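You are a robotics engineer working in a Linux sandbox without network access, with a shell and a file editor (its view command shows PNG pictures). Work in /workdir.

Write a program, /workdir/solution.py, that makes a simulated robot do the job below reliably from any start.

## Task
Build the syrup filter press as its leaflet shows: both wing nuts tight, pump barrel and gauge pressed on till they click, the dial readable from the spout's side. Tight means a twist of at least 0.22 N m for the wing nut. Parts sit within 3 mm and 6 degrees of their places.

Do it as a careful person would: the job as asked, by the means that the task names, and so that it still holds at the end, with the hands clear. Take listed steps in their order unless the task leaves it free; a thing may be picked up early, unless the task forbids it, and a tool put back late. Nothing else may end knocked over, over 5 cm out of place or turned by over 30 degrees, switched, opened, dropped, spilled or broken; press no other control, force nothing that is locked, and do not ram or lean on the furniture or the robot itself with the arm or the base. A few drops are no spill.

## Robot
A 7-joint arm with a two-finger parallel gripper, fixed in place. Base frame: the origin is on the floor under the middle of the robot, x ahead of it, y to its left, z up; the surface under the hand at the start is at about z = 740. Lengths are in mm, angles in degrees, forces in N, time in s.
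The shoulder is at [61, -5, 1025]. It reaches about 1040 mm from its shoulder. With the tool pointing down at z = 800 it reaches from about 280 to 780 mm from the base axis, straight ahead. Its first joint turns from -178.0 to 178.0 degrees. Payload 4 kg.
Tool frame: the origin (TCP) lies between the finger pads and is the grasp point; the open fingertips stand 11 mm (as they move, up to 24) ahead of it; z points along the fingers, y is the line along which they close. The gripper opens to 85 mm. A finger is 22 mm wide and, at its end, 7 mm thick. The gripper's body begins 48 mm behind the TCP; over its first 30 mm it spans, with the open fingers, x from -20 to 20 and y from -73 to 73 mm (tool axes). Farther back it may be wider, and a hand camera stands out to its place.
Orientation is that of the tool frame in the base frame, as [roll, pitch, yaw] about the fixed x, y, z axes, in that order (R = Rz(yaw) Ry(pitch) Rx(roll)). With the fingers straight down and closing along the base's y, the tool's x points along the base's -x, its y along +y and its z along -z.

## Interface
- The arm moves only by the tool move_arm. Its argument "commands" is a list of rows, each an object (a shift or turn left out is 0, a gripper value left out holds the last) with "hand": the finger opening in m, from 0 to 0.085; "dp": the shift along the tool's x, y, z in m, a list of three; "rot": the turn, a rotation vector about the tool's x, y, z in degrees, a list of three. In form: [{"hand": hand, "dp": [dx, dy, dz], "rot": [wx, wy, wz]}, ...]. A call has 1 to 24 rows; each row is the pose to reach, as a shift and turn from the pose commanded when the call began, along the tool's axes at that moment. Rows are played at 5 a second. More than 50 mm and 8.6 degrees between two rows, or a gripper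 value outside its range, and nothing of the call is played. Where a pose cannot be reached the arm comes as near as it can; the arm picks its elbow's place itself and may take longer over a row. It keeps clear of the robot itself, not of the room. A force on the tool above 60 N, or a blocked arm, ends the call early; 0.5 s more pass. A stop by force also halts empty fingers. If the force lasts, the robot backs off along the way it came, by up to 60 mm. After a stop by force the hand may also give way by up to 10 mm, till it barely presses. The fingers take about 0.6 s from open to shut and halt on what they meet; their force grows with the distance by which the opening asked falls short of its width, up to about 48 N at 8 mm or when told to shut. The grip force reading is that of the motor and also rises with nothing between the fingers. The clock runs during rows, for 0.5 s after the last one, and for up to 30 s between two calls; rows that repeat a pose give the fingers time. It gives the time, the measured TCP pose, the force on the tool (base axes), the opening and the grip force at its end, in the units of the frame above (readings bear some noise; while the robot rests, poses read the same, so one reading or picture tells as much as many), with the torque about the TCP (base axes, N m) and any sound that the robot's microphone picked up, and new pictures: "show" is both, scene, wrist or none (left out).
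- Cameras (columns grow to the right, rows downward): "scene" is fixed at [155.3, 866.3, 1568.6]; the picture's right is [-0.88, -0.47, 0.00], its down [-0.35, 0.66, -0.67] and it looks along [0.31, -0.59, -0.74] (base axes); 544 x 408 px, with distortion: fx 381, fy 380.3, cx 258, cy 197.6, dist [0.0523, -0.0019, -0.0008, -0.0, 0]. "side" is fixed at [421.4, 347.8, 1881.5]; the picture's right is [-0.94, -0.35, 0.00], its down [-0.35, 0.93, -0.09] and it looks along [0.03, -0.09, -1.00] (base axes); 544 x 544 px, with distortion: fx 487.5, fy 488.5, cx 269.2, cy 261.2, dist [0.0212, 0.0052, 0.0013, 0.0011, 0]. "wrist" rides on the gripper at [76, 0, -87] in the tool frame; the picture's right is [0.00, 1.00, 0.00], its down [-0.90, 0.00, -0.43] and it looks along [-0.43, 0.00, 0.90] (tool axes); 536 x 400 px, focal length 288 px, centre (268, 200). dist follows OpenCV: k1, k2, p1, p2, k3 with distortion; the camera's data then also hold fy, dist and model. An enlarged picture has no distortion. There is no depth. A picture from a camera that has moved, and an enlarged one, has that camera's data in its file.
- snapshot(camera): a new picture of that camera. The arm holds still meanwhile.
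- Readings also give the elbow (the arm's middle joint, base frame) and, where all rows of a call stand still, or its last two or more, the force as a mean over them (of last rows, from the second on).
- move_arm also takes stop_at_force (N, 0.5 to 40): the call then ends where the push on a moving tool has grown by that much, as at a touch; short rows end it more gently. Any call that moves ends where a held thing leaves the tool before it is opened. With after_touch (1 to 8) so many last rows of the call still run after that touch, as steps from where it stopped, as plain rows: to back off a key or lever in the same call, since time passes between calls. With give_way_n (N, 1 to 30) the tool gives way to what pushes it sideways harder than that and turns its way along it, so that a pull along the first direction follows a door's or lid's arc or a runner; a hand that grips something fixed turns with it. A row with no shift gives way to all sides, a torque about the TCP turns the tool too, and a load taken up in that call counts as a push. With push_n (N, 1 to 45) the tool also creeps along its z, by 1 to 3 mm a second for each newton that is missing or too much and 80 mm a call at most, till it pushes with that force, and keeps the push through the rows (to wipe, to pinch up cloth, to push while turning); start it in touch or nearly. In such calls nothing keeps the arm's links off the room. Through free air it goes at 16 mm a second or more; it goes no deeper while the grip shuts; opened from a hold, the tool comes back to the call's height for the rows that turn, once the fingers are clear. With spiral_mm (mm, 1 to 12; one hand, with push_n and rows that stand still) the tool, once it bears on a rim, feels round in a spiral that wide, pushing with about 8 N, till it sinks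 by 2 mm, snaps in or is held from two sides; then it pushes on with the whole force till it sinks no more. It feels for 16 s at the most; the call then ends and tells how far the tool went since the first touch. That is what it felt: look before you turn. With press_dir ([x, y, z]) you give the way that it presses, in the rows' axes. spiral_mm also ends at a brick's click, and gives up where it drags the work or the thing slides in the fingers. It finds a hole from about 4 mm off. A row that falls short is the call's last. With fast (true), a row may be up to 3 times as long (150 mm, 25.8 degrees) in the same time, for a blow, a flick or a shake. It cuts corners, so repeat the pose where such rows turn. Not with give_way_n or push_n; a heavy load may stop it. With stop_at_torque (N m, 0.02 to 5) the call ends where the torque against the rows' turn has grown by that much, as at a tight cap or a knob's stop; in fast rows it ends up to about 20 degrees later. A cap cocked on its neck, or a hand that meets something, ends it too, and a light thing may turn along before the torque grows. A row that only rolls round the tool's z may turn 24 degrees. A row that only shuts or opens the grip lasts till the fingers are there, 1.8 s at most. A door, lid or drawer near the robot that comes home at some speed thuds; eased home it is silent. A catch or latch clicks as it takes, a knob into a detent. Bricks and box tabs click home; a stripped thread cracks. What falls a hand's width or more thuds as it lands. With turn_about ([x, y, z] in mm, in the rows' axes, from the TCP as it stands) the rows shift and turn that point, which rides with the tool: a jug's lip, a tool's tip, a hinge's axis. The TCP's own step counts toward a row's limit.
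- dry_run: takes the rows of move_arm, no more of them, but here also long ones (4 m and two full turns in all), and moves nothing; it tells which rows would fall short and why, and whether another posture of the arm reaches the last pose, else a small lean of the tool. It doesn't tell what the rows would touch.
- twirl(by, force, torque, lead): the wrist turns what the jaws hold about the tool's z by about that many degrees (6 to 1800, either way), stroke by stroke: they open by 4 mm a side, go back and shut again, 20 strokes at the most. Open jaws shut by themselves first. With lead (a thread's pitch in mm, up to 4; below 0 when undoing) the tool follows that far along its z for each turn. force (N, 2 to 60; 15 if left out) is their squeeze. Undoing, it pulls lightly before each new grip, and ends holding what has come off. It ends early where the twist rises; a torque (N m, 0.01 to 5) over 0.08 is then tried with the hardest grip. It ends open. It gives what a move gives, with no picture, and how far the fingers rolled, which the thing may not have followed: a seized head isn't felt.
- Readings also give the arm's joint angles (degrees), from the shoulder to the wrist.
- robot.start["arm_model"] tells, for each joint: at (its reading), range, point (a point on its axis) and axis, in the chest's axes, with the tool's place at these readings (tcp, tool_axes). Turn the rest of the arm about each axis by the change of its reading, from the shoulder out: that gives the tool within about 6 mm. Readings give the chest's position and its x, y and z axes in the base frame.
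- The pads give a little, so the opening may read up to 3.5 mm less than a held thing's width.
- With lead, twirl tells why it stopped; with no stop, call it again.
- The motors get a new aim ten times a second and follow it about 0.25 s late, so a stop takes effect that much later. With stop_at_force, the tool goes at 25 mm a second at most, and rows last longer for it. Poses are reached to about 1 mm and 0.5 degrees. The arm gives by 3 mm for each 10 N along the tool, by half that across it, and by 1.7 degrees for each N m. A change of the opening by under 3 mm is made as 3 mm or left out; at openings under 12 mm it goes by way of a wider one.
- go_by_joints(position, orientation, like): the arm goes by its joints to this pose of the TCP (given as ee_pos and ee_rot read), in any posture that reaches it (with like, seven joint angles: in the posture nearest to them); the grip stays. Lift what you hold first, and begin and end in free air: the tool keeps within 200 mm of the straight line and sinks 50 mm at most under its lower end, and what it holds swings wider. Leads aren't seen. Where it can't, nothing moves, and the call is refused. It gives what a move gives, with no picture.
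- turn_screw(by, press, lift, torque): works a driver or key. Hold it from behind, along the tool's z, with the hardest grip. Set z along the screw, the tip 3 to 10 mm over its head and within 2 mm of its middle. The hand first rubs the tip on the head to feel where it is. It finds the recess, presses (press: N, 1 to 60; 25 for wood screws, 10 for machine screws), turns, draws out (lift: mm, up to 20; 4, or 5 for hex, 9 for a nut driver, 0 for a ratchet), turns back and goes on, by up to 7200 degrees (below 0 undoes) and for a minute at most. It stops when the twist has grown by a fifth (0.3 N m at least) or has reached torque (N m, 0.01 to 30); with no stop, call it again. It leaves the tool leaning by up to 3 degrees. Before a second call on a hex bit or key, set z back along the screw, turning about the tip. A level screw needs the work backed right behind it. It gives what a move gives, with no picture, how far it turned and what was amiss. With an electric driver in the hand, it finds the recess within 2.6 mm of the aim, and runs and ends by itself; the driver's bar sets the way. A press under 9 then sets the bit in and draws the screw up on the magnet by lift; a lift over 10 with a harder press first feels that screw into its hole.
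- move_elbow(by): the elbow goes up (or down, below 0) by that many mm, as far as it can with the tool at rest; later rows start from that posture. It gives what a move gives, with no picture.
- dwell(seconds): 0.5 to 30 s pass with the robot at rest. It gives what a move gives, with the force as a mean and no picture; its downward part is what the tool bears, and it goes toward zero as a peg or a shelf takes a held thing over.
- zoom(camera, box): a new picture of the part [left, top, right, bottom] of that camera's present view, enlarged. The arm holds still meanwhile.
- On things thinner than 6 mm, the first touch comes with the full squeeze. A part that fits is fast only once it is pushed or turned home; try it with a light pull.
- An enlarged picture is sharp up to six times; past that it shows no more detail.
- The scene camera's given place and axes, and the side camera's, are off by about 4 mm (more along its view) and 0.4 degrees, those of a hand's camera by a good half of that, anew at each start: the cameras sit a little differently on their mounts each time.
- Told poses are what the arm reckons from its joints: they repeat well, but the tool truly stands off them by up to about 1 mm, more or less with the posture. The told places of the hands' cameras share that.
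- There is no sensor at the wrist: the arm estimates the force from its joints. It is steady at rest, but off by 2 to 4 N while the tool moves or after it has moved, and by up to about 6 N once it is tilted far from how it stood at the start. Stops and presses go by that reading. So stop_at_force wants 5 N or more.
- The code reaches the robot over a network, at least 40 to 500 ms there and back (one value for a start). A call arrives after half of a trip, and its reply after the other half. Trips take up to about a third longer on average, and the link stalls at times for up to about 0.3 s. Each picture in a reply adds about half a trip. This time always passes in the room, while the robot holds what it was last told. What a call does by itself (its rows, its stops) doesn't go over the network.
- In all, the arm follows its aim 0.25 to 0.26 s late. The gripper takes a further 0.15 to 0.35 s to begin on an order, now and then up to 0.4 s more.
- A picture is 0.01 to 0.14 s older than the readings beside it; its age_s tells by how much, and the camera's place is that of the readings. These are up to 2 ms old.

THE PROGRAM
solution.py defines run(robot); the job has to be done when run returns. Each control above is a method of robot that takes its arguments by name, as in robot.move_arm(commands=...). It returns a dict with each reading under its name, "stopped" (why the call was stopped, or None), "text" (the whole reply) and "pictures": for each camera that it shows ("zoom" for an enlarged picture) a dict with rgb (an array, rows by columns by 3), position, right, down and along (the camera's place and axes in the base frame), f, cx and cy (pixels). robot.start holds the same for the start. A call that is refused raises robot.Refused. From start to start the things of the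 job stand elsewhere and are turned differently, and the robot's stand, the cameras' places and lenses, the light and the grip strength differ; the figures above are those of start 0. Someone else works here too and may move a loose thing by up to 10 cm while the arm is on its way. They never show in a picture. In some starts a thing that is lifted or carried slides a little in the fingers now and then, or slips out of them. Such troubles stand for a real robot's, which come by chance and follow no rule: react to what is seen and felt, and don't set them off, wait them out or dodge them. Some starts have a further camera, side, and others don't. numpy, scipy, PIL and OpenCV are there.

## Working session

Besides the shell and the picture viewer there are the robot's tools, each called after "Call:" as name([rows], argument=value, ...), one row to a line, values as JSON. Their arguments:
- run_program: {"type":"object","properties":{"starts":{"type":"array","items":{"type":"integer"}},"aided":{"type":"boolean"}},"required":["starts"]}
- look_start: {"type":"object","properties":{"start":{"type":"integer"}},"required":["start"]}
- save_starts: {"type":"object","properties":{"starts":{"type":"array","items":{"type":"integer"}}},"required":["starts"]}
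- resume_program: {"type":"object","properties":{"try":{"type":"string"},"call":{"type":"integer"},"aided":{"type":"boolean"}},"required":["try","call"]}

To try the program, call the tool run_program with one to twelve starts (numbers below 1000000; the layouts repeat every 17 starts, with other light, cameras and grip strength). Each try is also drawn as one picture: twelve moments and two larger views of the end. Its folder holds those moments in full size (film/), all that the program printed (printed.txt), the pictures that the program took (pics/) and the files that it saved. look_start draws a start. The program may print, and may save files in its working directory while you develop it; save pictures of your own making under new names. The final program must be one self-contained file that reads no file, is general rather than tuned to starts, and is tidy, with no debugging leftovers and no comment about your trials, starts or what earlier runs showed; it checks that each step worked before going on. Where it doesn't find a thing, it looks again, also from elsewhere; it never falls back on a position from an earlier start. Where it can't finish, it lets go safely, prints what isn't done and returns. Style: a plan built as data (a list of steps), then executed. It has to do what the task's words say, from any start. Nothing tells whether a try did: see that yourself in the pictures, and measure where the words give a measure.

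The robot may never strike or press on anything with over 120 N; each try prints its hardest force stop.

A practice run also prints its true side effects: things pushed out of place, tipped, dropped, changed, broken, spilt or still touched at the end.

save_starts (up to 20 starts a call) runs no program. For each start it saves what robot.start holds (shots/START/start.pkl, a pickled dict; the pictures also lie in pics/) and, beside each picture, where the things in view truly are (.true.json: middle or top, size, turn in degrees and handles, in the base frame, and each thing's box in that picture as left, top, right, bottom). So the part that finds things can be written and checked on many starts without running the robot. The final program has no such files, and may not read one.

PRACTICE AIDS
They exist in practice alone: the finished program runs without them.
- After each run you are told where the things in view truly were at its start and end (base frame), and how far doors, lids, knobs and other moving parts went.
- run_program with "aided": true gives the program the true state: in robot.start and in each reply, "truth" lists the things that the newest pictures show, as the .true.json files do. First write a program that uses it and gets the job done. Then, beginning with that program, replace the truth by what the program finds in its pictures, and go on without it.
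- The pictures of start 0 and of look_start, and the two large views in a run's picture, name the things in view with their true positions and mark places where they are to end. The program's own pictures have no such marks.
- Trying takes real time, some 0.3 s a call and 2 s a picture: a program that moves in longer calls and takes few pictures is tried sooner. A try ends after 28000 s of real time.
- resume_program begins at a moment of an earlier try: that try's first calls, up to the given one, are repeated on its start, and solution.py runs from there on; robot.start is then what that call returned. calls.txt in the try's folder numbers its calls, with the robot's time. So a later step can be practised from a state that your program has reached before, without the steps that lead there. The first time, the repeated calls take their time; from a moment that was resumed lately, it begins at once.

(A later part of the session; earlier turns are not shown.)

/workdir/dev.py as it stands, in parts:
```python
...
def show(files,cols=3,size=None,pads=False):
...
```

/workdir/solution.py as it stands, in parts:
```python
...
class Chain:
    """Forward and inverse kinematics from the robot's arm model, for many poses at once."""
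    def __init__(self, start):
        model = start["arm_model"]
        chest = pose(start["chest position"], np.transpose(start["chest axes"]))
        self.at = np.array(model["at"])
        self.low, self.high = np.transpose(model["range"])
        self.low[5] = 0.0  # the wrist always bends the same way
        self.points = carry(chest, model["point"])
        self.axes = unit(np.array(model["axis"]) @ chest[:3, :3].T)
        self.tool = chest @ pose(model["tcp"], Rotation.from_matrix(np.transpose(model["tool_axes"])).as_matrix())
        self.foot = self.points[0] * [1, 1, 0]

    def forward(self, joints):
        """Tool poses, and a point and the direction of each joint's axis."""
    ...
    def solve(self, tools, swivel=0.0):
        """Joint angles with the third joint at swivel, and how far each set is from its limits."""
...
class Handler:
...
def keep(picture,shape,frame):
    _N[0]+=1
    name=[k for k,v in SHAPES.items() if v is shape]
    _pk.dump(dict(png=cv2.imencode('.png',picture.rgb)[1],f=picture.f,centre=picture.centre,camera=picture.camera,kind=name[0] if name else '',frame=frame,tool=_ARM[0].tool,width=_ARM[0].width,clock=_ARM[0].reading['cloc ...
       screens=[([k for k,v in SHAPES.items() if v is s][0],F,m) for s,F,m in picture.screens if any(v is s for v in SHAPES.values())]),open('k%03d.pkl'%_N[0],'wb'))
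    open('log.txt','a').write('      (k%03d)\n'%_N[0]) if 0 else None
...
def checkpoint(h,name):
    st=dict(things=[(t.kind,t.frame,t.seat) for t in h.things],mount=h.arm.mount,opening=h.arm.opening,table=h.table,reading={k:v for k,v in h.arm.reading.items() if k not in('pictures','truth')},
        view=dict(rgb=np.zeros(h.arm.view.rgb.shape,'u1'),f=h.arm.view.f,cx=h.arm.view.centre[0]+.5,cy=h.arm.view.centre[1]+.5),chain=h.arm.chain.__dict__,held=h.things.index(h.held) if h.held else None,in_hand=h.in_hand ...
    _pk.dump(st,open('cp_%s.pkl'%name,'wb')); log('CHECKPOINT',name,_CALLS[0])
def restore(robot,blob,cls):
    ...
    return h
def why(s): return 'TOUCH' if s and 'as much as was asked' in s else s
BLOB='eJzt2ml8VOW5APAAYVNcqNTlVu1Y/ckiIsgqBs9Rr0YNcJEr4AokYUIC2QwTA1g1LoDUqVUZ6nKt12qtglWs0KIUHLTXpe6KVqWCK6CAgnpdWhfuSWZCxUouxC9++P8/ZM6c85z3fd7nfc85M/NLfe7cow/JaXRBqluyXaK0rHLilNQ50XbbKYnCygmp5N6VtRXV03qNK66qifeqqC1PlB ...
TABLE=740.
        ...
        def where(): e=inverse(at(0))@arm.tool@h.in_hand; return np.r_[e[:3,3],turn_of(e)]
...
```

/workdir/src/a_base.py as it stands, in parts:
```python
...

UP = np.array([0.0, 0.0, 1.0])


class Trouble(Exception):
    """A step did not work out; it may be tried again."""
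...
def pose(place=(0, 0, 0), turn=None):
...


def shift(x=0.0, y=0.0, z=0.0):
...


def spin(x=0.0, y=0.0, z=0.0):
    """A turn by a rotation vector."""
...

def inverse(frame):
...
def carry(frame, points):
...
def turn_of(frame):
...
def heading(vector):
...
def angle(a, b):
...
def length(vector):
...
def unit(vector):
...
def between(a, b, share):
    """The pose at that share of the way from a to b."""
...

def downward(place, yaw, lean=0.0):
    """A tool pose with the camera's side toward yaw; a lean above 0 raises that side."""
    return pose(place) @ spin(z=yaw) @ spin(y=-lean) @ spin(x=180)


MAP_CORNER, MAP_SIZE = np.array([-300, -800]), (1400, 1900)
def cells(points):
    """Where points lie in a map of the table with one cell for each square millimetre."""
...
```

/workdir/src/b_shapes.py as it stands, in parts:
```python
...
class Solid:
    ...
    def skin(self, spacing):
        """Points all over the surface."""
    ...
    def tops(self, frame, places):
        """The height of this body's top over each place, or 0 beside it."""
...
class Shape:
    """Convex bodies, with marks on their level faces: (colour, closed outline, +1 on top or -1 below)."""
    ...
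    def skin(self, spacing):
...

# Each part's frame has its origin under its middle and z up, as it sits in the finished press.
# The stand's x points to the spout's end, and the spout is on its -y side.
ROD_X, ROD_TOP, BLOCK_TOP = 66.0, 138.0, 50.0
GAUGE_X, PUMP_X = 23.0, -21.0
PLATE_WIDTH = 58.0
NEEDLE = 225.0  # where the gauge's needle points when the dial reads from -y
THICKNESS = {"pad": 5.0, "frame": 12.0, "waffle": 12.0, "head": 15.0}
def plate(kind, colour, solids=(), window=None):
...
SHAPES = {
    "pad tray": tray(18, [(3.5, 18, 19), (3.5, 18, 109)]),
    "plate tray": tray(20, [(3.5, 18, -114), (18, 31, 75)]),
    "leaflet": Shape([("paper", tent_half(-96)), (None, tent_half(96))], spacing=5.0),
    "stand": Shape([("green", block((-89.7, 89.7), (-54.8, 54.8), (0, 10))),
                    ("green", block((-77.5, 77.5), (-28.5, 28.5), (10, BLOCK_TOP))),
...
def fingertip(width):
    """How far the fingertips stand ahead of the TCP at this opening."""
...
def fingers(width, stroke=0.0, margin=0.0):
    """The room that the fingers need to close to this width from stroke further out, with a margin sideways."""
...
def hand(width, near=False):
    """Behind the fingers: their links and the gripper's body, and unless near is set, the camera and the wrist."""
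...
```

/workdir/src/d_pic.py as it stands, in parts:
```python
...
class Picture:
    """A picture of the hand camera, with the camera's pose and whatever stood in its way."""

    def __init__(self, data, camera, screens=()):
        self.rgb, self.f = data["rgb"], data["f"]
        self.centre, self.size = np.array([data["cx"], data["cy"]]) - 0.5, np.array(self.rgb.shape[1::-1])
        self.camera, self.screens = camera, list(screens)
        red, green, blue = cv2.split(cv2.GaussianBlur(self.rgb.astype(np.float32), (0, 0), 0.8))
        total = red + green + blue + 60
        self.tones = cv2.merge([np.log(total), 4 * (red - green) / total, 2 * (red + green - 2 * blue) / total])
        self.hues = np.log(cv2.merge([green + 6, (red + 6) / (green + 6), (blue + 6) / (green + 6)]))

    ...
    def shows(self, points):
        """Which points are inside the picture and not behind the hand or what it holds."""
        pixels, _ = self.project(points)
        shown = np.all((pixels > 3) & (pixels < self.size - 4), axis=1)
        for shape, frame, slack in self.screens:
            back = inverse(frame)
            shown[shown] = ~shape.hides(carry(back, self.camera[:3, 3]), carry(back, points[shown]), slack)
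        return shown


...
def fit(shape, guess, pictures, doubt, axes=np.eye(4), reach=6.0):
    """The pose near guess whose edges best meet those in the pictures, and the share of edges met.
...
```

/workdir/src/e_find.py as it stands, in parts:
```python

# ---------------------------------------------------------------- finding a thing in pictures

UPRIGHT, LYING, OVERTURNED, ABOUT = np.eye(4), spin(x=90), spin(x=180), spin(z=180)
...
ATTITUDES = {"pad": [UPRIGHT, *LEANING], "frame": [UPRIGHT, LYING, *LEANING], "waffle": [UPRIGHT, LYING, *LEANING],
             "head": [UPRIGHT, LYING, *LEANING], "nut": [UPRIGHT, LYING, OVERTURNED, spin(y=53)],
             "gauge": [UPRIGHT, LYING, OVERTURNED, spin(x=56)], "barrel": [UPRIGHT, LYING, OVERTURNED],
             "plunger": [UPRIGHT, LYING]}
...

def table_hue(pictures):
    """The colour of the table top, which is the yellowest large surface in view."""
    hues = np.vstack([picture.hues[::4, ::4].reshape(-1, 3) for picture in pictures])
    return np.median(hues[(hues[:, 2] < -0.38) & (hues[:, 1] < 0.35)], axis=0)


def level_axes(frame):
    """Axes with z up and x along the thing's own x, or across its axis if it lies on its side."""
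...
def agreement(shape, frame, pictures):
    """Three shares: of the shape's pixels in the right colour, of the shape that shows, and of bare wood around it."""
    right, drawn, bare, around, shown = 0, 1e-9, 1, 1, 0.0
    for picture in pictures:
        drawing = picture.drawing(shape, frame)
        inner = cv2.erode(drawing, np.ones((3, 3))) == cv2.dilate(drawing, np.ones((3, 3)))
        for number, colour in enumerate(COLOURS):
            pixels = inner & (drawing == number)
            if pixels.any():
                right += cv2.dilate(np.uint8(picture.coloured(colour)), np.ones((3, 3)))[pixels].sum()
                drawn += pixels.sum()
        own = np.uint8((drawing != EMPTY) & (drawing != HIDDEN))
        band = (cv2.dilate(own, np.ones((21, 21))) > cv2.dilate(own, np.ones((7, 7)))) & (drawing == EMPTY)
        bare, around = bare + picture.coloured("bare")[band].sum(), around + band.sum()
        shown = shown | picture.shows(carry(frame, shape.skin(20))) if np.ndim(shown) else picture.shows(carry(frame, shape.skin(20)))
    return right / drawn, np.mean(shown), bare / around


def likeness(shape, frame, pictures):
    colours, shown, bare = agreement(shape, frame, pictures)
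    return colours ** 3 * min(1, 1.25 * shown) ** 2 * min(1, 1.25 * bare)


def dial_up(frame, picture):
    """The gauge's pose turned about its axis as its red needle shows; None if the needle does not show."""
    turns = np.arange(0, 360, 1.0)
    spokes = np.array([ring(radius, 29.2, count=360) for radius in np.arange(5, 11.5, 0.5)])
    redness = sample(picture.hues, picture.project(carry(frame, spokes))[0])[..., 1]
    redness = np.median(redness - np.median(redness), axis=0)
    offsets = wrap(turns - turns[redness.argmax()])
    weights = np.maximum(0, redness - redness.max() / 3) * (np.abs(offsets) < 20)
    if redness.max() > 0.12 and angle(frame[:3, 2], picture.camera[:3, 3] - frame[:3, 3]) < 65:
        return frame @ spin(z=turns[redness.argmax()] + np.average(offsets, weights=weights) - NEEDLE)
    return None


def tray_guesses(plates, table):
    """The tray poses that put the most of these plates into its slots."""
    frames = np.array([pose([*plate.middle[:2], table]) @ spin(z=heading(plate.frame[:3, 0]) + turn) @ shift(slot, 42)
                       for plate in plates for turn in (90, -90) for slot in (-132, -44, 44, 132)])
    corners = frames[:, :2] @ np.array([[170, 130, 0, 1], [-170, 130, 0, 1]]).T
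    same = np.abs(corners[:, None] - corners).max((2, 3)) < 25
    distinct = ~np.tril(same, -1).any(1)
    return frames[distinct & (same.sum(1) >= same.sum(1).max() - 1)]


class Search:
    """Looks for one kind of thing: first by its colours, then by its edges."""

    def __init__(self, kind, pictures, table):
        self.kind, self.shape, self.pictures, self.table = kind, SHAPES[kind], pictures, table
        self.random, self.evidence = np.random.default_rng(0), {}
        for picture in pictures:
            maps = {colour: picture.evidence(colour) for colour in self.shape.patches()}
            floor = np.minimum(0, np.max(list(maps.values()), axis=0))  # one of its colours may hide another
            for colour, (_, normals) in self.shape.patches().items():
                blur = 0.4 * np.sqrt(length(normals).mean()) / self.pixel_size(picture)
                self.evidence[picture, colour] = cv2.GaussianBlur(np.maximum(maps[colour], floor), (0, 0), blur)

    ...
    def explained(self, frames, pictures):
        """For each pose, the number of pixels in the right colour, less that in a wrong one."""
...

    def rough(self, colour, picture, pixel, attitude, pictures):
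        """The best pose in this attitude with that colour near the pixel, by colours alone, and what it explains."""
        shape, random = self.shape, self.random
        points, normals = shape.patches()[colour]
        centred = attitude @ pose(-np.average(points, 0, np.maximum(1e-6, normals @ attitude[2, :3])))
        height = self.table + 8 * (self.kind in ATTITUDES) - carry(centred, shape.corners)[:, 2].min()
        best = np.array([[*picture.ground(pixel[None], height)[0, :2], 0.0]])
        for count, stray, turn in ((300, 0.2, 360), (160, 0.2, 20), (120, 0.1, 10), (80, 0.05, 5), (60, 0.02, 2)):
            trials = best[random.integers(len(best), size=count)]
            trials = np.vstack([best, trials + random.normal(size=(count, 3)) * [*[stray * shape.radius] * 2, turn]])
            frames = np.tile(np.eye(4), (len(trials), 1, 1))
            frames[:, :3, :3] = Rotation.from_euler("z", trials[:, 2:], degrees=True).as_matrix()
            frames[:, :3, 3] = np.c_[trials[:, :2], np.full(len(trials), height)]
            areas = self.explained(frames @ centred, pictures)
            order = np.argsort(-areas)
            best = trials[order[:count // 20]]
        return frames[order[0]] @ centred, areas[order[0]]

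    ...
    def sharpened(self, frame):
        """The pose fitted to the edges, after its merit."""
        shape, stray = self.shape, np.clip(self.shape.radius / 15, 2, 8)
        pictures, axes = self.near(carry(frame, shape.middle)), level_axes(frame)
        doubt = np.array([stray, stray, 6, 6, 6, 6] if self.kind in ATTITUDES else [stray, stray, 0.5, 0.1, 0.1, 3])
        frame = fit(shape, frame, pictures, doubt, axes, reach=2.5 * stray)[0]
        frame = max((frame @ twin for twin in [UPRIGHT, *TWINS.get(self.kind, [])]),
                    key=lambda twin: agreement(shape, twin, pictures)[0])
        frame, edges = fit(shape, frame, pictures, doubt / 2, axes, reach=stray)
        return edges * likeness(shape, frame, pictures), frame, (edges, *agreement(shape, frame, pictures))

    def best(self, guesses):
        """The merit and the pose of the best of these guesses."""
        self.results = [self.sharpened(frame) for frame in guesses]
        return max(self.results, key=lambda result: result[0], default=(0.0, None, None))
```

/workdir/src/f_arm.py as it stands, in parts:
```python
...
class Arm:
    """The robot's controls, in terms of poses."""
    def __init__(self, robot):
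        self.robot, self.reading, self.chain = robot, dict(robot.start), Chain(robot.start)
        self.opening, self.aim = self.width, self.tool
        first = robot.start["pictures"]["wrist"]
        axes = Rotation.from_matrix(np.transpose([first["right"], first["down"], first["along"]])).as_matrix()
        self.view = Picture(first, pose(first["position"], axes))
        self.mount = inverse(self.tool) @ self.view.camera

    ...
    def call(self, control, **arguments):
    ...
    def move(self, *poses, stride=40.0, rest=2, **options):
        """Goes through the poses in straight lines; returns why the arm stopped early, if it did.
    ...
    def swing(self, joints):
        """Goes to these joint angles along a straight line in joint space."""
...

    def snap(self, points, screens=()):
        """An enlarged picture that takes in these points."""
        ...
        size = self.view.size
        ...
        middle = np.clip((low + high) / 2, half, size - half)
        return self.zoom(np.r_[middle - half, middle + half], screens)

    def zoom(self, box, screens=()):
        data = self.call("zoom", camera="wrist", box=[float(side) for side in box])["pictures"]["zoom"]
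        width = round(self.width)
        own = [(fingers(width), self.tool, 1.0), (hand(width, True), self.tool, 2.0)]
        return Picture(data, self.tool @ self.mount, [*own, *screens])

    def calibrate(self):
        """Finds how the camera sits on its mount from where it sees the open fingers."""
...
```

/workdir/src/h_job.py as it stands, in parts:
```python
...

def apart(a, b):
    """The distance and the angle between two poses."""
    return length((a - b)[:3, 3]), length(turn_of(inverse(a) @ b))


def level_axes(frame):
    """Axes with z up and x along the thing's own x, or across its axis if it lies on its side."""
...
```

View /workdir/start0/pics/000_scene.png

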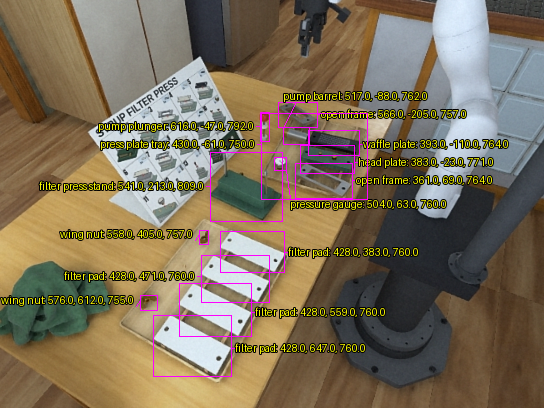

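```bash
cd /workdir && cp -r src src_old2 && rm src/h_job.py && python3 - <<'EOF'
import re
def sub(f,a,b,n=1):
    s=open(f).read(); assert a in s,(f,a); open(f,'w').write(s.replace(a,b) if n==0 else s.replace(a,b,n))
# base
sub('src/a_base.py','UP = np.array([0.0, 0.0, 1.0])\n','UP = np.array([0.0, 0.0, 1.0])\nTABLE = 740.0\n')
sub('src/a_base.py','''def downward(''','''def apart(a, b):
    """The distance and the angle between two poses."""
    return length((a - b)[:3, 3]), length(turn_of(inverse(a) @ b))


def downward(''')
# picture
sub('src/d_pic.py','''    def __init__(self, data, camera, screens=()):''','''    def __init__(self, data, camera, hand=()):''')
sub('src/d_pic.py','''        self.camera, self.screens = camera, list(screens)''','''        self.camera, self.hand, self.screens = camera, list(hand), list(hand)''')
sub('src/d_pic.py','''"""Which points are inside the picture and not behind the hand or what it holds."""''','''"""Which points are inside the picture and not behind a screen."""''')
sub('src/d_pic.py','''"""A picture of the hand camera, with the camera's pose and whatever stood in its way."""''','''"""A picture of the hand camera. Its screens, as (shape, frame, slack), are the hand and other things in the way."""''')
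# finder
f='src/e_find.py'
sub(f,'right, drawn, bare, around, shown = 0, 1e-9, 1, 1, 0.0','right, drawn, bare, around = 0, 1e-9, 1, 1')
sub(f,'''        shown = shown | picture.shows(carry(frame, shape.skin(20))) if np.ndim(shown) else picture.shows(carry(frame, shape.skin(20)))
    return right / drawn, np.mean(shown), bare / around''','''    return right / drawn, bare / around


def share_shown(shape, frame, pictures):
    return np.mean(np.any([picture.shows(carry(frame, shape.skin(20))) for picture in pictures], axis=0))''')
sub(f,'''"""Three shares: of the shape's pixels in the right colour, of the shape that shows, and of bare wood around it."""''','''"""Two shares: of the shape's pixels that have the right colour, and of bare wood around it."""''')
sub(f,'''    colours, shown, bare = agreement(shape, frame, pictures)
    return colours ** 3 * min(1, 1.25 * shown) ** 2 * min(1, 1.25 * bare)''','''    colours, bare = agreement(shape, frame, pictures)
    return colours ** 3 * min(1, 1.25 * share_shown(shape, frame, pictures)) ** 2 * min(1, 1.25 * bare)''')
sub(f,'def tray_guesses(plates, table):','def tray_guesses(plates):')
sub(f,'pose([*plate.middle[:2], table])','pose([*plate.middle[:2], TABLE])')
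sub(f,'''    def __init__(self, kind, pictures, table):
        self.kind, self.shape, self.pictures, self.table = kind, SHAPES[kind], pictures, table''','''    def __init__(self, kind, shape, pictures):
        self.kind, self.shape, self.pictures = kind, shape, pictures''')
sub(f,'self.table','TABLE',0)
sub(f,'''        return edges * likeness(shape, frame, pictures), frame, (edges, *agreement(shape, frame, pictures))
''','''        return edges * likeness(shape, frame, pictures), frame
''')
sub(f,'''        self.results = [self.sharpened(frame) for frame in guesses]
        return max(self.results, key=lambda result: result[0], default=(0.0, None, None))''','''        return max(map(self.sharpened, guesses), key=lambda result: result[0], default=(0.0, None))''')
sub(f,'''        pictures, axes = self.near(carry(frame, shape.middle)), level_axes(frame)
''','''        pictures, axes = self.near(carry(frame, shape.middle)), level_axes(frame)
        if not pictures:
            return 0.0, frame
''')
# arm
f='src/f_arm.py'
sub(f,'self.opening, self.aim = self.width, self.tool','self.opening, self.aim, self.hue = self.width, self.tool, np.zeros(3)')
sub(f,'def snap(self, points, screens=()):','def snap(self, points, load=()):')
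sub(f,'middle + half], screens)','middle + half], load)')
sub(f,'def zoom(self, box, screens=()):','def zoom(self, box, load=()):')
sub(f,'''        own = [(fingers(width), self.tool, 1.0), (hand(width, True), self.tool, 2.0)]
        return Picture(data, self.tool @ self.mount, [*own, *screens])''','''        picture = Picture(data, self.tool @ self.mount,
                          [(fingers(width), self.tool, 1.0), (hand(width, True), self.tool, 2.0), *load])
        picture.hues -= self.hue
        return picture''')
EOF
cat > src/g_plan.py <<'EOF'


# ---------------------------------------------------------------- what stands on the table

PLATES = ("pad", "frame", "waffle", "head")
TRAYS = {"pad tray": ("pad",), "plate tray": ("frame", "waffle", "head")}
STOCK = ("stand", *["pad"] * 4, "leaflet", "head", "waffle", "frame", "frame", "plunger", "barrel", "gauge",
         "nut", "nut", *TRAYS)
MISSING, LOOSE, HELD, BUILT = "missing", "loose", "held", "built"


@dataclass(eq=False)
class Thing:
    kind: str
    frame: np.ndarray = None  # where it was last known to be
    state: str = MISSING

    @property
    def shape(self):
        return SHAPES[self.kind]

    @property
    def middle(self):
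        return carry(self.frame, self.shape.middle)

    @property
    def corners(self):
        return carry(self.frame, self.shape.corners)

    @property
    def tilt(self):
        return angle(self.frame[:3, 2], UP)

    @property
    def is_part(self):
        return self.kind in ATTITUDES


class Relief:
    """The height of whatever stands on each square millimetre of the table."""

    def __init__(self, things):
        self.fine = np.full(MAP_SIZE, TABLE, np.float32)
        for thing in things:
            for solid in thing.shape.solids:
                spots = cells(carry(thing.frame, solid.corners))
                patch = tuple(slice(low, high + 1) for low, high in zip(spots.min(0), spots.max(0)))
                places = np.dstack(np.mgrid[patch]) + MAP_CORNER
                self.fine[patch] = np.maximum(self.fine[patch], solid.tops(thing.frame, places))
        self.coarse = cv2.dilate(self.fine, np.ones((13, 13)))

    def gap(self, frames, points, coarse=False):
        """For each frame, the least height of its points above the relief."""
        frames = np.reshape(frames, (-1, 4, 4)).astype(np.float32)
        points = points.astype(np.float32) @ frames[:, :3, :3].transpose(0, 2, 1) + frames[:, None, :3, 3]
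        spots = cells(points)
        return (points[..., 2] - (self.coarse if coarse else self.fine)[spots[..., 0], spots[..., 1]]).min(1)

    def crowding(self, tools, pinch):
        """For each tool pose, a cost for how little room the hand has there; infinite if it has none."""
        room = self.gap(tools, hand(pinch.width + pinch.stroke).skin(12), coarse=True)
        cost = np.where(room > 4, np.maximum(0, 20 - room) / 10, np.inf)
        for margin, penalty in ((0.5, np.inf), (2.0, 3.0), (4.0, 1.0)):
            left = np.flatnonzero(np.isfinite(cost))
            if len(left):
                cost[left[self.gap(tools[left], fingers(pinch.width, pinch.stroke, margin).skin(3)) < 0.3]] += penalty
        return cost


class Scene:
    """What is known of the things on the table, kept up to date from pictures."""

    def __init__(self):
        self.things = [Thing(kind) for kind in STOCK]
        self.stand = self.things[0]

    def all(self, kinds=STOCK, states=(LOOSE, BUILT)):
        return [thing for thing in self.things if thing.kind in kinds and thing.state in states]

    def relief(self, without=None):
        """A missing thing still counts where it was last seen."""
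        return Relief([thing for thing in self.all(states=(LOOSE, BUILT, MISSING))
                       if thing.frame is not None and thing is not without])

    def screen(self, pictures, *subjects):
        """Notes in the pictures which other things may hide the subjects."""
        others = [(thing.shape, thing.frame, 0.8) for thing in self.all()
                  if thing not in subjects and thing.kind not in TRAYS]
        for picture in pictures:
            picture.screens = picture.hand + others

    def riders(self, thing):
        return self.all(states=(BUILT,)) if thing is self.stand else []

    def note(self, thing, frame):
        for rider in self.riders(thing):
            rider.frame = frame @ inverse(thing.frame) @ rider.frame
        thing.frame, thing.state = frame, BUILT if thing.state == BUILT else LOOSE

    def searcher(self, thing, pictures):
        """A search for the thing together with what is built onto it."""
        riders, shape = self.riders(thing), thing.shape
        self.screen(pictures, thing, *riders)
        if riders:
            shape = joined([(part.shape, levelled(inverse(thing.frame) @ part.frame)) for part in (thing, *riders)])
        return Search(thing.kind, shape, pictures)

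    def search(self, thing, pictures, least, reach=np.inf):
        """Looks for the thing within reach of its last place; returns whether it was found with that much merit."""
        search, cover = self.searcher(thing, pictures), Relief(self.all(("leaflet",))).coarse

        def allowed(place):
            near = thing.frame is None or length((place - thing.middle)[:2]) < reach
            with_stand = self.stand.state == MISSING or length((place - self.stand.middle)[:2]) < 750
            return near and with_stand and 200 < length(place[:2]) < 1100 and cover[tuple(cells(place))] < TABLE + 20

        if thing.kind in TRAYS:
            guesses = search.likeliest(tray_guesses(self.all(TRAYS[thing.kind], (LOOSE,))), 6)
        else:
            guesses = search.guesses(allowed)
        if thing.frame is not None:
            falls = np.arange(0, max(1, thing.corners[:, 2].min() - TABLE), 12)
            guesses += [shift(z=-fall) @ thing.frame for fall in falls]
        merit, frame = search.best(guesses)
        log("search", thing.kind, merit, *(() if frame is None else (frame[:3, 3], angle(frame[:3, 2], UP))))
        if merit > least:
            self.note(thing, frame)
        else:
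            thing.state = MISSING
        return merit > least

    def take_stock(self, pictures, demands):
        """Checks the things in view, then looks for the missing ones, asking less of them from round to round."""
        for thing in self.all(states=(LOOSE,)):
            self.screen(pictures, thing, *self.riders(thing))
            if share_shown(thing.shape, thing.frame, pictures) > 0.8:
                merit, frame = self.searcher(thing, pictures).sharpened(thing.frame)
                log("  confirm", thing.kind, merit, *apart(frame, thing.frame)) if merit < 0.35 or apart(frame, thing.frame)[0] > 4 else None
                if merit > 0.25:
                    self.note(thing, frame)
                elif thing.is_part or thing is self.stand:
                    thing.state = MISSING
        for least in demands:
            for thing in self.all(states=(MISSING,)):
                self.search(thing, pictures, least if thing.is_part else demands[-1])

    def measure(self, thing, pictures, doubt, turns=(0,)):
        """Fits the thing near where it is thought to be, trying these turns about its axis."""
        self.screen(pictures, thing)
        frame, merit = refit(thing, [thing.frame @ spin(z=turn) for turn in turns], pictures, doubt,
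                             level_axes(thing.frame))
        log("measure", thing.kind, merit, (frame - thing.frame)[:3, 3], turn_of(frame @ inverse(thing.frame)))
        keep(pictures[-1], thing.shape, frame)
        if merit < 0.2:
            thing.state = MISSING
            raise Trouble(f"the {thing.kind} is not where it was")
        self.note(thing, frame)

    def free_spots(self, thing):
        """A few level places with room around them, between the things that are known to be on the table."""
        heights, ground = self.relief(thing).fine, np.zeros(MAP_SIZE, np.uint8)
        corners = np.vstack([other.corners for other in self.all() if other is not thing])
        cv2.fillConvexPoly(ground, cv2.convexHull(cells(corners)[:, ::-1].copy()), 1)
        uneven = cv2.dilate(heights, np.ones((3, 3))) - heights > 1
        room = cv2.distanceTransform(ground * (heights < TABLE + 8) * ~uneven, cv2.DIST_L2, 5)
        places = np.dstack(np.mgrid[:MAP_SIZE[0], :MAP_SIZE[1]]) + MAP_CORNER
        merit = np.minimum(room, 90) - np.maximum(0, np.abs(length(places) - 570) - 60) / 3
        merit -= length(places - thing.middle[:2]) / 20
        merit[room < min(thing.shape.radius + 12, 50)] = -np.inf
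        spots = []
        while len(spots) < 4 and np.isfinite(merit.max()):
            spot = np.unravel_index(merit.argmax(), MAP_SIZE)
            spots.append(np.r_[places[spot], heights[spot]])
            merit[length(places - places[spot]) < 70] = -np.inf
        return spots

    def resting(self, thing, attitude):
        """Poses at the free spots in which the thing has this attitude, turned every way."""
        x, y, _ = carry(attitude, thing.shape.middle)
        centred = shift(-x, -y, -carry(attitude, thing.shape.corners)[:, 2].min()) @ attitude
        frames = np.reshape([pose(spot) @ spin(z=yaw) @ centred
                             for spot in self.free_spots(thing) for yaw in range(0, 360, 30)], (-1, 4, 4))
        return frames[self.relief(thing).gap(frames, thing.shape.skin(4), coarse=True) > -1]


def refit(thing, guesses, pictures, doubt, axes, reach=6.0):
    """The best fit of the thing near one of the guesses, and its merit in the newest picture."""
    frame, edges = max((fit(thing.shape, guess, pictures, doubt, axes, reach) for guess in guesses),
                       key=lambda result: result[1])
    if thing.kind == "gauge":
        frame = dial_up(frame, pictures[-1])
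    return frame, edges * agreement(thing.shape, frame, pictures[-1:])[0] ** 2


# ---------------------------------------------------------------- choosing a grip

LIFT = 35.0


@dataclass
class Pinch:
    """A way to take a thing: a point between the fingers, their closing line, and how far the tips pass the point."""
    point: np.ndarray
    across: np.ndarray
    width: float
    depths: tuple
    cost: float = 0.0
    firm: bool = True  # whether it holds the thing well enough to turn it over or to build it in
    stroke: float = 12.0


def pinches(thing):
    """The ways to take a thing as it stands or lies, in the base frame."""
    frame, lying = thing.frame, 30 < thing.tilt < 150
    x, y, axis = frame[:3, :3].T
    level = unit(np.cross(axis, UP))
    lengthwise = np.cross(UP, level)

    def at(*point):
        return carry(frame, point)

    if thing.kind in PLATES:
        depths = (4.5, 3.0, 2.0, 1.0) if thing.kind == "pad" else (5.0, 2.0)
        return [Pinch(at(along, 0, THICKNESS[thing.kind] / 2), y, PLATE_WIDTH, depths, abs(along) / 12)
                for along in (0, -15, 15, -30, 30, -50, 50)]
    if thing.kind == "nut" and not lying:
        return [Pinch(at(0, 0, 17), x, 38, (7.0, 4.0), stroke=10)]
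    if thing.kind == "nut":
        return [*(Pinch(at(0, 0, z), level, 38, (7.0, 5.0), abs(z - 16) / 3, stroke=8) for z in (16, 11, 21)),
                Pinch(at(0, 0, 11.5), lengthwise, 23, (6.0, 3.0), 1, False, 8),
                Pinch(at(0, 0, 5.5) + 6 * UP, lengthwise, 11, (2.0,), 4, False, 8),
                *(Pinch(at(side * 13, 0, 24), level, 11, (5.0,), 3, False, 6) for side in (-1, 1))]
    width, heights = {"gauge": (36, (21,)), "barrel": (33, (60, 45)), "plunger": (30, (90,))}[thing.kind]
    if not lying:
        return [Pinch(at(0, 0, z), np.cos(turn) * x + np.sin(turn) * y, width, (9.0, 5.0), rank)
                for rank, z in enumerate(heights) for turn in np.radians(np.arange(0, 180, 15))]
    ways = [Pinch(at(0, 0, z), level, width, (9.0, 5.0), rank) for rank, z in enumerate(heights)]
    ways += [Pinch(at(0, 0, z), level, width, (3.0, 1.5), 2, False, 8) for z in heights]
    if thing.kind == "plunger":
        return [*ways, Pinch(at(0, 0, 56), level, 24, (7.0, 4.0), 2), Pinch(at(0, 0, 40), level, 8, (6.0,), 1, False)]
    span = thing.shape.corners[:, 2].max()
    return [*ways, Pinch(thing.middle, lengthwise, span, (4.0, -4.0), 3, False, min(8, 85 - span))]


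def slant_cost(slant):
    return np.abs(slant) / 15 + (slant / 40) ** 2


def grips(pinch, leans):
    """Tool poses for a pinch, and what each costs."""
    down = -unit(UP - pinch.across * pinch.across[2])
    tools, costs = [], []
    for y in (pinch.across, -pinch.across):
        square = pose(pinch.point, np.transpose([np.cross(y, down), y, down]))
        for lean in leans:
            for rank, depth in enumerate(pinch.depths):
                tools.append(square @ spin(y=lean) @ shift(z=depth - fingertip(pinch.width)))
                costs.append(pinch.cost + rank + slant_cost(lean))
    return np.array(tools), np.array(costs)


def strain(chain, tools, joints=None):
    """Joint angles for each tool pose, and a cost for being near the arm's limits and far from the given joints."""
    solved, margin = chain.solve(tools)
    margin = np.minimum(margin, solved[:, 3] - 10)
    cost = np.where(margin > 6, np.maximum(0, 25 - margin) / 8, np.inf)
    return solved, cost if joints is None else cost + np.abs(solved - joints).max(1) / 150


def cheapest_end(chain, relief, pinch, ends, joints, costs, seating, least=np.inf):
    """The number of the best tool pose in which to let go, and its total cost; None if none costs under least.

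    joints and costs tell for each of these ends where the arm comes from and what getting there has cost.
    For seating a part, the hand has to be nearly upright.
    """
    rise, steepest = (4.0, 32.0) if seating else (0.5, 72.0)
    slants = np.degrees(np.arccos(np.clip(-ends[:, 2, 2], -1, 1)))
    totals, best = np.where(slants < steepest, costs + slant_cost(slants), np.inf), None
    joints = np.broadcast_to(joints, (len(ends), 7))
    for batch in np.split(np.argsort(totals), np.arange(100, len(ends), 100)):
        batch = batch[totals[batch] < least]
        if len(batch):
            totals[batch] += relief.crowding(shift(z=rise) @ ends[batch], pinch)
            batch = batch[totals[batch] < least]
        if len(batch):
            totals[batch] += strain(chain, ends[batch], joints[batch])[1]
            if totals[batch].min() < least:
                best, least = batch[totals[batch].argmin()], totals[batch].min()
    return best, least


def choose_grip(arm, relief, thing, goals, seating=False, firm=True):
    """The best pinch for taking the thing to one of the goals, with the tool's pose in the thing's frame; or None."""
    best, least = None, np.inf
    leans = (0, -10, 10, -20, 20, -30, 30, -35, 40, *(() if thing.kind in PLATES else (45, 50, 55, 60, 65)))
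    for pinch in pinches(thing):
        if pinch.cost > least or firm and not pinch.firm or abs(pinch.across[2]) > 0.8:
            continue
        tools, costs = grips(pinch, leans)
        costs += relief.crowding(tools, pinch)
        tools, costs = tools[costs < least], costs[costs < least]
        if len(tools) and len(goals):
            joints, extra = strain(arm.chain, tools, arm.joints)
            costs += extra + strain(arm.chain, shift(z=LIFT) @ tools)[1]
            holds = inverse(thing.frame) @ tools
            grip, goal = np.mgrid[:len(tools), :len(goals)].reshape(2, -1)
            end, least = cheapest_end(arm.chain, relief, pinch, goals[goal] @ holds[grip], joints[grip], costs[grip],
                                      seating, least)
            if end is not None:
                best = pinch, holds[grip[end]]
    return best
EOF
cat > src/h_hand.py <<'EOF'


# ---------------------------------------------------------------- handling parts

# The bearings from which the table is surveyed, first and later on, and the two views taken from each.
SURVEYS = [(-48, -24, 0, 24, 48, 72, 94), (-60, -36, -12, 12, 36, 60, 84)]
SURVEY_VIEWS = [(120, 0, 416, 221), (135, 185, 401, 383.5)]


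def above(tool, height):
    """The tool pose drawn back from a grip, upward and square to the closing line."""
    return pose(height * unit(UP - tool[:3, 1] * tool[2, 1])) @ tool


class Handler:
    """Looks at, takes, carries and sets down the things on the table."""

    def __init__(self, robot):
        self.arm, self.scene = Arm(robot), Scene()
        self.held = self.pinch = self.in_hand = None

    # moving

    def go(self, *poses, **options):
        stopped = self.arm.move(*poses, **options)
        if stopped:
            raise Trouble(f"the arm was stopped: {stopped}")

    def body(self):
        """Points all over the hand and its load, in the tool frame."""
        width = round(max(self.arm.width, self.arm.opening))
        load = [carry(self.in_hand, self.held.shape.skin(8))] if self.held else []
        return np.vstack([hand(width).skin(12), fingers(width).skin(8), *load])

    def raised(self, tool, level):
        """The pose lifted till the hand is above the level, drawn in where it would be out of reach; and its joints."""
        tool = shift(z=max(0, level - carry(tool, self.body())[:, 2].min())) @ tool
        inward = unit((self.arm.chain.foot - tool[:3, 3]) * [1, 1, 0])
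        options = np.array([pose(step * inward) @ tool for step in (0, 20, 40, 70, 110)])
        joints, cost = strain(self.arm.chain, options)
        best = np.argmin(cost + np.arange(len(options)))
        return (options[best], joints[best]) if np.isfinite(cost[best]) else (None, None)

    def travel(self, goal):
        """Takes the hand and its load to the goal, over everything in between."""
        arm, relief, body = self.arm, self.scene.relief(), self.body()
        distance, turn = apart(arm.tool, goal)
        straight = np.array([between(arm.tool, goal, share) for share in np.linspace(0, 1, 15)])
        joints, margin = arm.chain.solve(straight)
        smooth = margin[1:].min() > 2 and np.abs(np.diff([arm.joints, *joints], axis=0)).max() < 60
        if distance < 200 and turn < 35 and smooth and relief.gap(straight, body, coarse=True).min() > 3:
            return self.go(goal)
        for level in TABLE + np.array([150, 190, 230, 280, 330]):
            (lifted, first), (_, last) = self.raised(arm.tool, level), self.raised(goal, level)
            if first is None:
                lifted, first = arm.tool, arm.joints
            if last is not None and relief.gap(arm.chain.forward(np.linspace(first, last, 60))[0], body, True).min() > 10:
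                self.go(lifted, rest=0)
                arm.swing(last)
                return self.go(goal)
        raise Trouble("there is no free way for the arm")

    def easiest(self, tools, costs=0.0):
        """The one of these tool poses that has room and is easiest to reach."""
        tools = np.array(tools)
        costs = costs + strain(self.arm.chain, tools, self.arm.joints)[1]
        costs[self.scene.relief().gap(tools, self.body(), coarse=True) < 8] = np.inf
        if np.isinf(costs.min()):
            raise Trouble("the arm cannot get there")
        return tools[costs.argmin()]

    # looking

    def load(self):
        """The held thing as a screen in pictures."""
        return [(self.held.shape, self.arm.tool @ self.in_hand, 1.5)] if self.held else []

    def snap(self, thing, margin=6.0):
        corners = thing.corners
        return self.arm.snap(corners + margin * unit(corners - thing.middle), self.load())

    def survey(self, bearings):
        """Sweeps the table from high up and takes stock."""
        arm, pictures = self.arm, []
        if abs(arm.joints[0] + bearings[0]) > abs(arm.joints[0] + bearings[-1]):
            bearings = bearings[::-1]
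        for bearing in bearings:
            self.travel(pose(arm.chain.foot) @ spin(z=bearing) @ downward((560, 0, TABLE + 430), 0, 20))
            pictures += [arm.zoom(box, self.load()) for box in SURVEY_VIEWS]
        hue = table_hue(pictures, arm.hue) - arm.hue
        for picture in pictures:
            picture.hues -= hue
        arm.hue = arm.hue + hue
        self.scene.take_stock(pictures, (0.45, 0.3, 0.1))
        keep_all(pictures, self.scene)

    def inspect(self, thing, side):
        """Looks at the thing's last place from close by, and from another side if so told; returns the picture."""
        scene, arm = self.scene, self.arm
        distance = 100 + thing.shape.radius / 2 + (90 if thing.state == MISSING or self.held else 0)
        yaws, leans = np.reshape(np.meshgrid(np.arange(0, 360, 30), (0, 20, -20)), (2, -1))
        views = [downward(thing.middle, yaw, lean) @ shift(-70 * bool(self.held), 0, -distance - extra)
                 for extra in (0, 60) for yaw, lean in zip(yaws, leans)]
        alike = np.array([apart(view, arm.tool)[1] < 80 for view in views])
        if not self.held:
            arm.opening = 85
        self.travel(self.easiest(views, np.r_[slant_cost(leans), slant_cost(leans) + 3] + 4 * side * alike))
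        scene.take_stock([arm.zoom([0, 0, *arm.view.size], self.load())], (0.45, 0.3))
        picture = self.snap(thing, 12)
        found = scene.search(thing, [picture], 0.2, reach=40 + thing.shape.radius)
        keep(picture, thing.shape, thing.frame)
        near = length(thing.middle - arm.tool[:3, 3]) < 200 + thing.shape.radius or not thing.is_part
        return picture if found and near else None

    def locate(self, thing):
        """Finds the thing, wherever it is by now; returns a picture of it from close by."""
        for bearings in (*SURVEYS[::-1], None):
            for side in range(3 if thing.frame is not None else 0):
                picture = self.inspect(thing, side > 0 and thing.state == MISSING)
                if picture:
                    return picture
            if bearings:
                self.survey(bearings)
        raise Trouble(f"the {thing.kind} was not found")

    def measure_held(self):
        """Measures how the held thing sits in the fingers, in which it may have slid."""
        thing, tool = self.held, self.arm.tool
        thing.frame = tool @ self.in_hand
        pictures = [self.arm.snap(thing.corners + 10 * unit(thing.corners - thing.middle))]
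        self.scene.screen(pictures, thing)
        slid = [tool @ spin(y=turn) @ self.in_hand for turn in (0, -10, 10)]
        frame, _ = refit(thing, slid, pictures, [4, 2, 4, 2, 6, 2], tool, reach=10)
        frame, merit = refit(thing, [frame], pictures, [2, 1, 2, 1, 3, 1], tool)
        log("held", thing.kind, merit, (inverse(tool) @ frame - self.in_hand)[:3, 3], turn_of(inverse(tool) @ frame @ inverse(self.in_hand)))
        keep(pictures[0], thing.shape, frame)
        if merit > 0.2:
            thing.frame, self.in_hand = frame, inverse(tool) @ frame
        return merit > 0.2

    # taking and setting down

    def attitudes(self, thing):
        """The attitudes in which to set the thing down, the most useful first, and whether each needs a firm grip."""
        if thing.tilt < 30:
            return [(UPRIGHT, False)]
        return [(UPRIGHT, True), *[(LYING, True)] * int(thing.tilt > 120), (pose(turn=thing.frame[:3, :3]), False)]

    def plan_grip(self, thing, seats):
        """A grip in which the thing can go to one of its seats, or else to a place where it is easier to take."""
        relief = self.scene.relief(thing)
        grip = choose_grip(self.arm, relief, thing, seats, seating=True) if thing.tilt < 30 else None
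        for attitude, firm in self.attitudes(thing):
            grip = grip or choose_grip(self.arm, relief, thing, self.scene.resting(thing, attitude), firm=firm)
        return grip

    def choose_goal(self, goals, seating=False):
        """The best of these poses for the held thing, or None."""
        end, _ = cheapest_end(self.arm.chain, self.scene.relief(), self.pinch, goals @ inverse(self.in_hand),
                              self.arm.joints, 0.0, seating)
        return None if end is None else goals[end]

    def take(self, thing, picture, seats=()):
        """Grips and lifts the thing that the picture shows; returns False if there is no room for that."""
        arm, pictures = self.arm, [picture]
        for height, doubt in ((95, [3, 3, 3, 3, 3, 4]), (LIFT, [2, 2, 0.7, 1, 1, 3])):
            grip = self.plan_grip(thing, seats)
            if grip is None:
                return False
            pinch, hold = grip
            log("grip", thing.kind, pinch.width, pinch.firm, "slant", angle((thing.frame @ hold)[:3, 2], -UP), hold[:3, 3])
            arm.opening = pinch.width + pinch.stroke
            self.travel(above(thing.frame @ hold, height))
            pictures.append(self.snap(thing))
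            self.scene.measure(thing, pictures, doubt)
            pictures.clear()
        tool = thing.frame @ hold
        self.go(above(tool, 18))
        stopped = arm.move(above(tool, 7), stride=4, stop_at_force=10) or arm.move(tool, stride=3, stop_at_force=8)
        log("at grip", why(stopped), (inverse(tool) @ arm.tool)[:3, 3], arm.force)
        if apart(arm.tool, tool)[0] > 3:
            raise Trouble(f"the fingers met something on their way to the {thing.kind}")
        arm.grip(pinch.width - 9)
        log("gripped", arm.width, arm.reading["finger_force"], arm.force)
        if abs(arm.width - pinch.width + 1) > 4:
            arm.grip(pinch.width + pinch.stroke)
            raise Trouble(f"the fingers missed the {thing.kind}")
        self.held, self.pinch, self.in_hand, thing.state = thing, pinch, inverse(arm.tool) @ thing.frame, HELD
        self.go(above(arm.tool, LIFT), stride=12)
        self.measure_held()
        return True

    def make_room(self, thing):
        """Takes up the nearest loose part that is in the way of the thing."""
        others = [other for other in self.scene.all(ATTITUDES, (LOOSE,)) if other is not thing]
        gaps = [length(other.shape.skin(12)[:, None] - carry(inverse(other.frame), thing.corners)).min() for other in others]
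        for gap, other in sorted(zip(gaps, others), key=lambda pair: pair[0]):
            if gap < 80 and self.plan_grip(other, ()) and self.take(other, self.locate(other)):
                return
        raise Trouble(f"there is no room to take the {thing.kind}")

    def bring(self, frame, **options):
        """Moves the held thing straight to this pose; returns why the arm stopped early, if it did."""
        stopped = self.arm.move(frame @ inverse(self.in_hand), **options)
        self.held.frame = self.arm.tool @ self.in_hand
        if self.arm.width < self.arm.opening + 3:
            raise Trouble(f"the {self.held.kind} slipped out of the fingers")
        return stopped

    def let_go(self, state=LOOSE):
        self.held.frame, self.held.state = self.arm.tool @ self.in_hand, state
        self.held = None
        self.arm.grip(self.pinch.width + self.pinch.stroke)

    def set_down(self):
        """Puts the held thing at a free spot, upright if that can be done."""
        thing = self.held
        goals = (self.choose_goal(self.scene.resting(thing, attitude))
                 for attitude, firm in self.attitudes(thing) if self.pinch.firm or not firm)
        goal = next((goal for goal in goals if goal is not None), None)
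        if goal is None:
            raise Trouble(f"there is no room to set the {thing.kind} down")
        self.travel(shift(z=LIFT) @ goal @ inverse(self.in_hand))
        self.measure_held()
        if not self.bring(shift(z=10) @ goal, stride=8, stop_at_force=10):
            stopped = self.bring(shift(z=-5) @ goal, stride=2, stop_at_force=5)
            log("down", why(stopped), (self.arm.tool @ self.in_hand - goal)[:3, 3], self.arm.force, "slant", angle(self.arm.tool[:3, 2], -UP))
        self.let_go()
        self.go(above(self.arm.tool, 12), above(self.arm.tool, 60), stride=12)

    def recover(self):
        """After a mishap: takes note of a lost load, and draws the hand up into free air."""
        arm = self.arm
        arm.call("dwell", seconds=1.5)
        if self.held and arm.width < arm.opening + 3:
            self.let_go(MISSING)
        elif not self.held and arm.opening < arm.width - 1:
            arm.grip(arm.width + 10)
        rise = np.clip(TABLE + 170 - carry(arm.tool, self.body())[:, 2].min(), 20, 170)
        if arm.move(shift(z=rise) @ arm.tool, stride=5, stop_at_force=20) and self.held:
            self.let_go(MISSING)
            arm.move(shift(z=rise) @ arm.tool, stride=5, stop_at_force=20)
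EOF
cat > src/i_build.py <<'EOF'


# ---------------------------------------------------------------- building

@dataclass(eq=False)
class Step:
    """A part, what it goes on, its place in that thing's frame, and what is done to it once it is on."""
    name: str
    part: str
    base: str
    place: tuple
    finish: tuple = ()


PLAN = [
    Step("first pad", "pad", "stand", (0, 0, 50)),
    Step("first frame", "frame", "stand", (0, 0, 55)),
    Step("second pad", "pad", "stand", (0, 0, 67)),
    Step("waffle plate", "waffle", "stand", (0, 0, 72)),
    Step("third pad", "pad", "stand", (0, 0, 84)),
    Step("second frame", "frame", "stand", (0, 0, 89)),
    Step("fourth pad", "pad", "stand", (0, 0, 101)),
    Step("head plate", "head", "stand", (0, 0, 106)),
    Step("first wing nut", "nut", "stand", (ROD_X, 0, 121), ("screw_down",)),
    Step("second wing nut", "nut", "stand", (-ROD_X, 0, 121), ("screw_down", "tighten_nuts")),
    Step("gauge", "gauge", "head", (GAUGE_X, 0, 15), ("press_home",)),
    Step("pump barrel", "barrel", "head", (PUMP_X, 0, 15), ("press_home",)),
    Step("plunger", "plunger", "barrel", (0, 0, 12)),
]

# How each kind of part may be turned in its place, and how far above that place it may rest before it is finished.
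YAWS = {"pad": (0, 180), "frame": (0, 180), "waffle": (0, 180), "head": (0,), "gauge": (0,)}
REST = {"nut": 7.0, "gauge": 2.5, "barrel": 2.5}
# The height of the guide that a base offers: the rods, the nipples, the barrel's mouth.
GUIDE_TOP = {"stand": ROD_TOP, "head": 27.3, "barrel": 80.0}
TRIES = 6
STAND_DOUBT = [3, 3, 1, 0.2, 0.2, 2]


class Builder(Handler):
    """Carries out the steps of the plan."""

    def __init__(self, robot):
        super().__init__(robot)
        self.parts = {}

    def prepare(self):
        arm = self.arm
        arm.grip(85)
        self.go(shift(z=max(0, TABLE + 400 - arm.tool[2, 3])) @ arm.tool)
        if not arm.calibrate():
            self.go(arm.tool @ spin(z=30))
            arm.calibrate()
        log("mount", arm.mount[:3, 3], turn_of(arm.mount))
        self.survey(SURVEYS[0])

    def perform(self, step):
        """Does the step, from whatever state an earlier try at it has left."""
        if self.scene.stand.state == MISSING:
            self.locate(self.scene.stand)
        if step not in self.parts:
            self.parts[step] = max(self.scene.all((step.part,), (LOOSE, MISSING)), key=self.urgency)
        if self.parts[step].state != BUILT:
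            self.put(step)
        for action in step.finish:
            getattr(self, action)(step)

    def urgency(self, thing):
        """Of like parts, one that leans on something goes first; a missing one goes last."""
        if thing.state == MISSING:
            return -np.inf
        return (thing.tilt if thing.kind in PLATES else -thing.tilt) - length(thing.middle - self.scene.stand.middle) / 200

    def base_of(self, step):
        return self.scene.stand if step.base == "stand" else self.scene.all((step.base,), (BUILT, MISSING))[0]

    def seats(self, step):
        """The poses in which the step's part may end."""
        place = carry(self.base_of(step).frame, step.place)
        yaw = heading(self.scene.stand.frame[:3, 0])
        return np.array([pose(place) @ spin(z=yaw + turn) for turn in YAWS.get(step.part, range(0, 360, 15))])

    def sits(self, step, rest=0.0):
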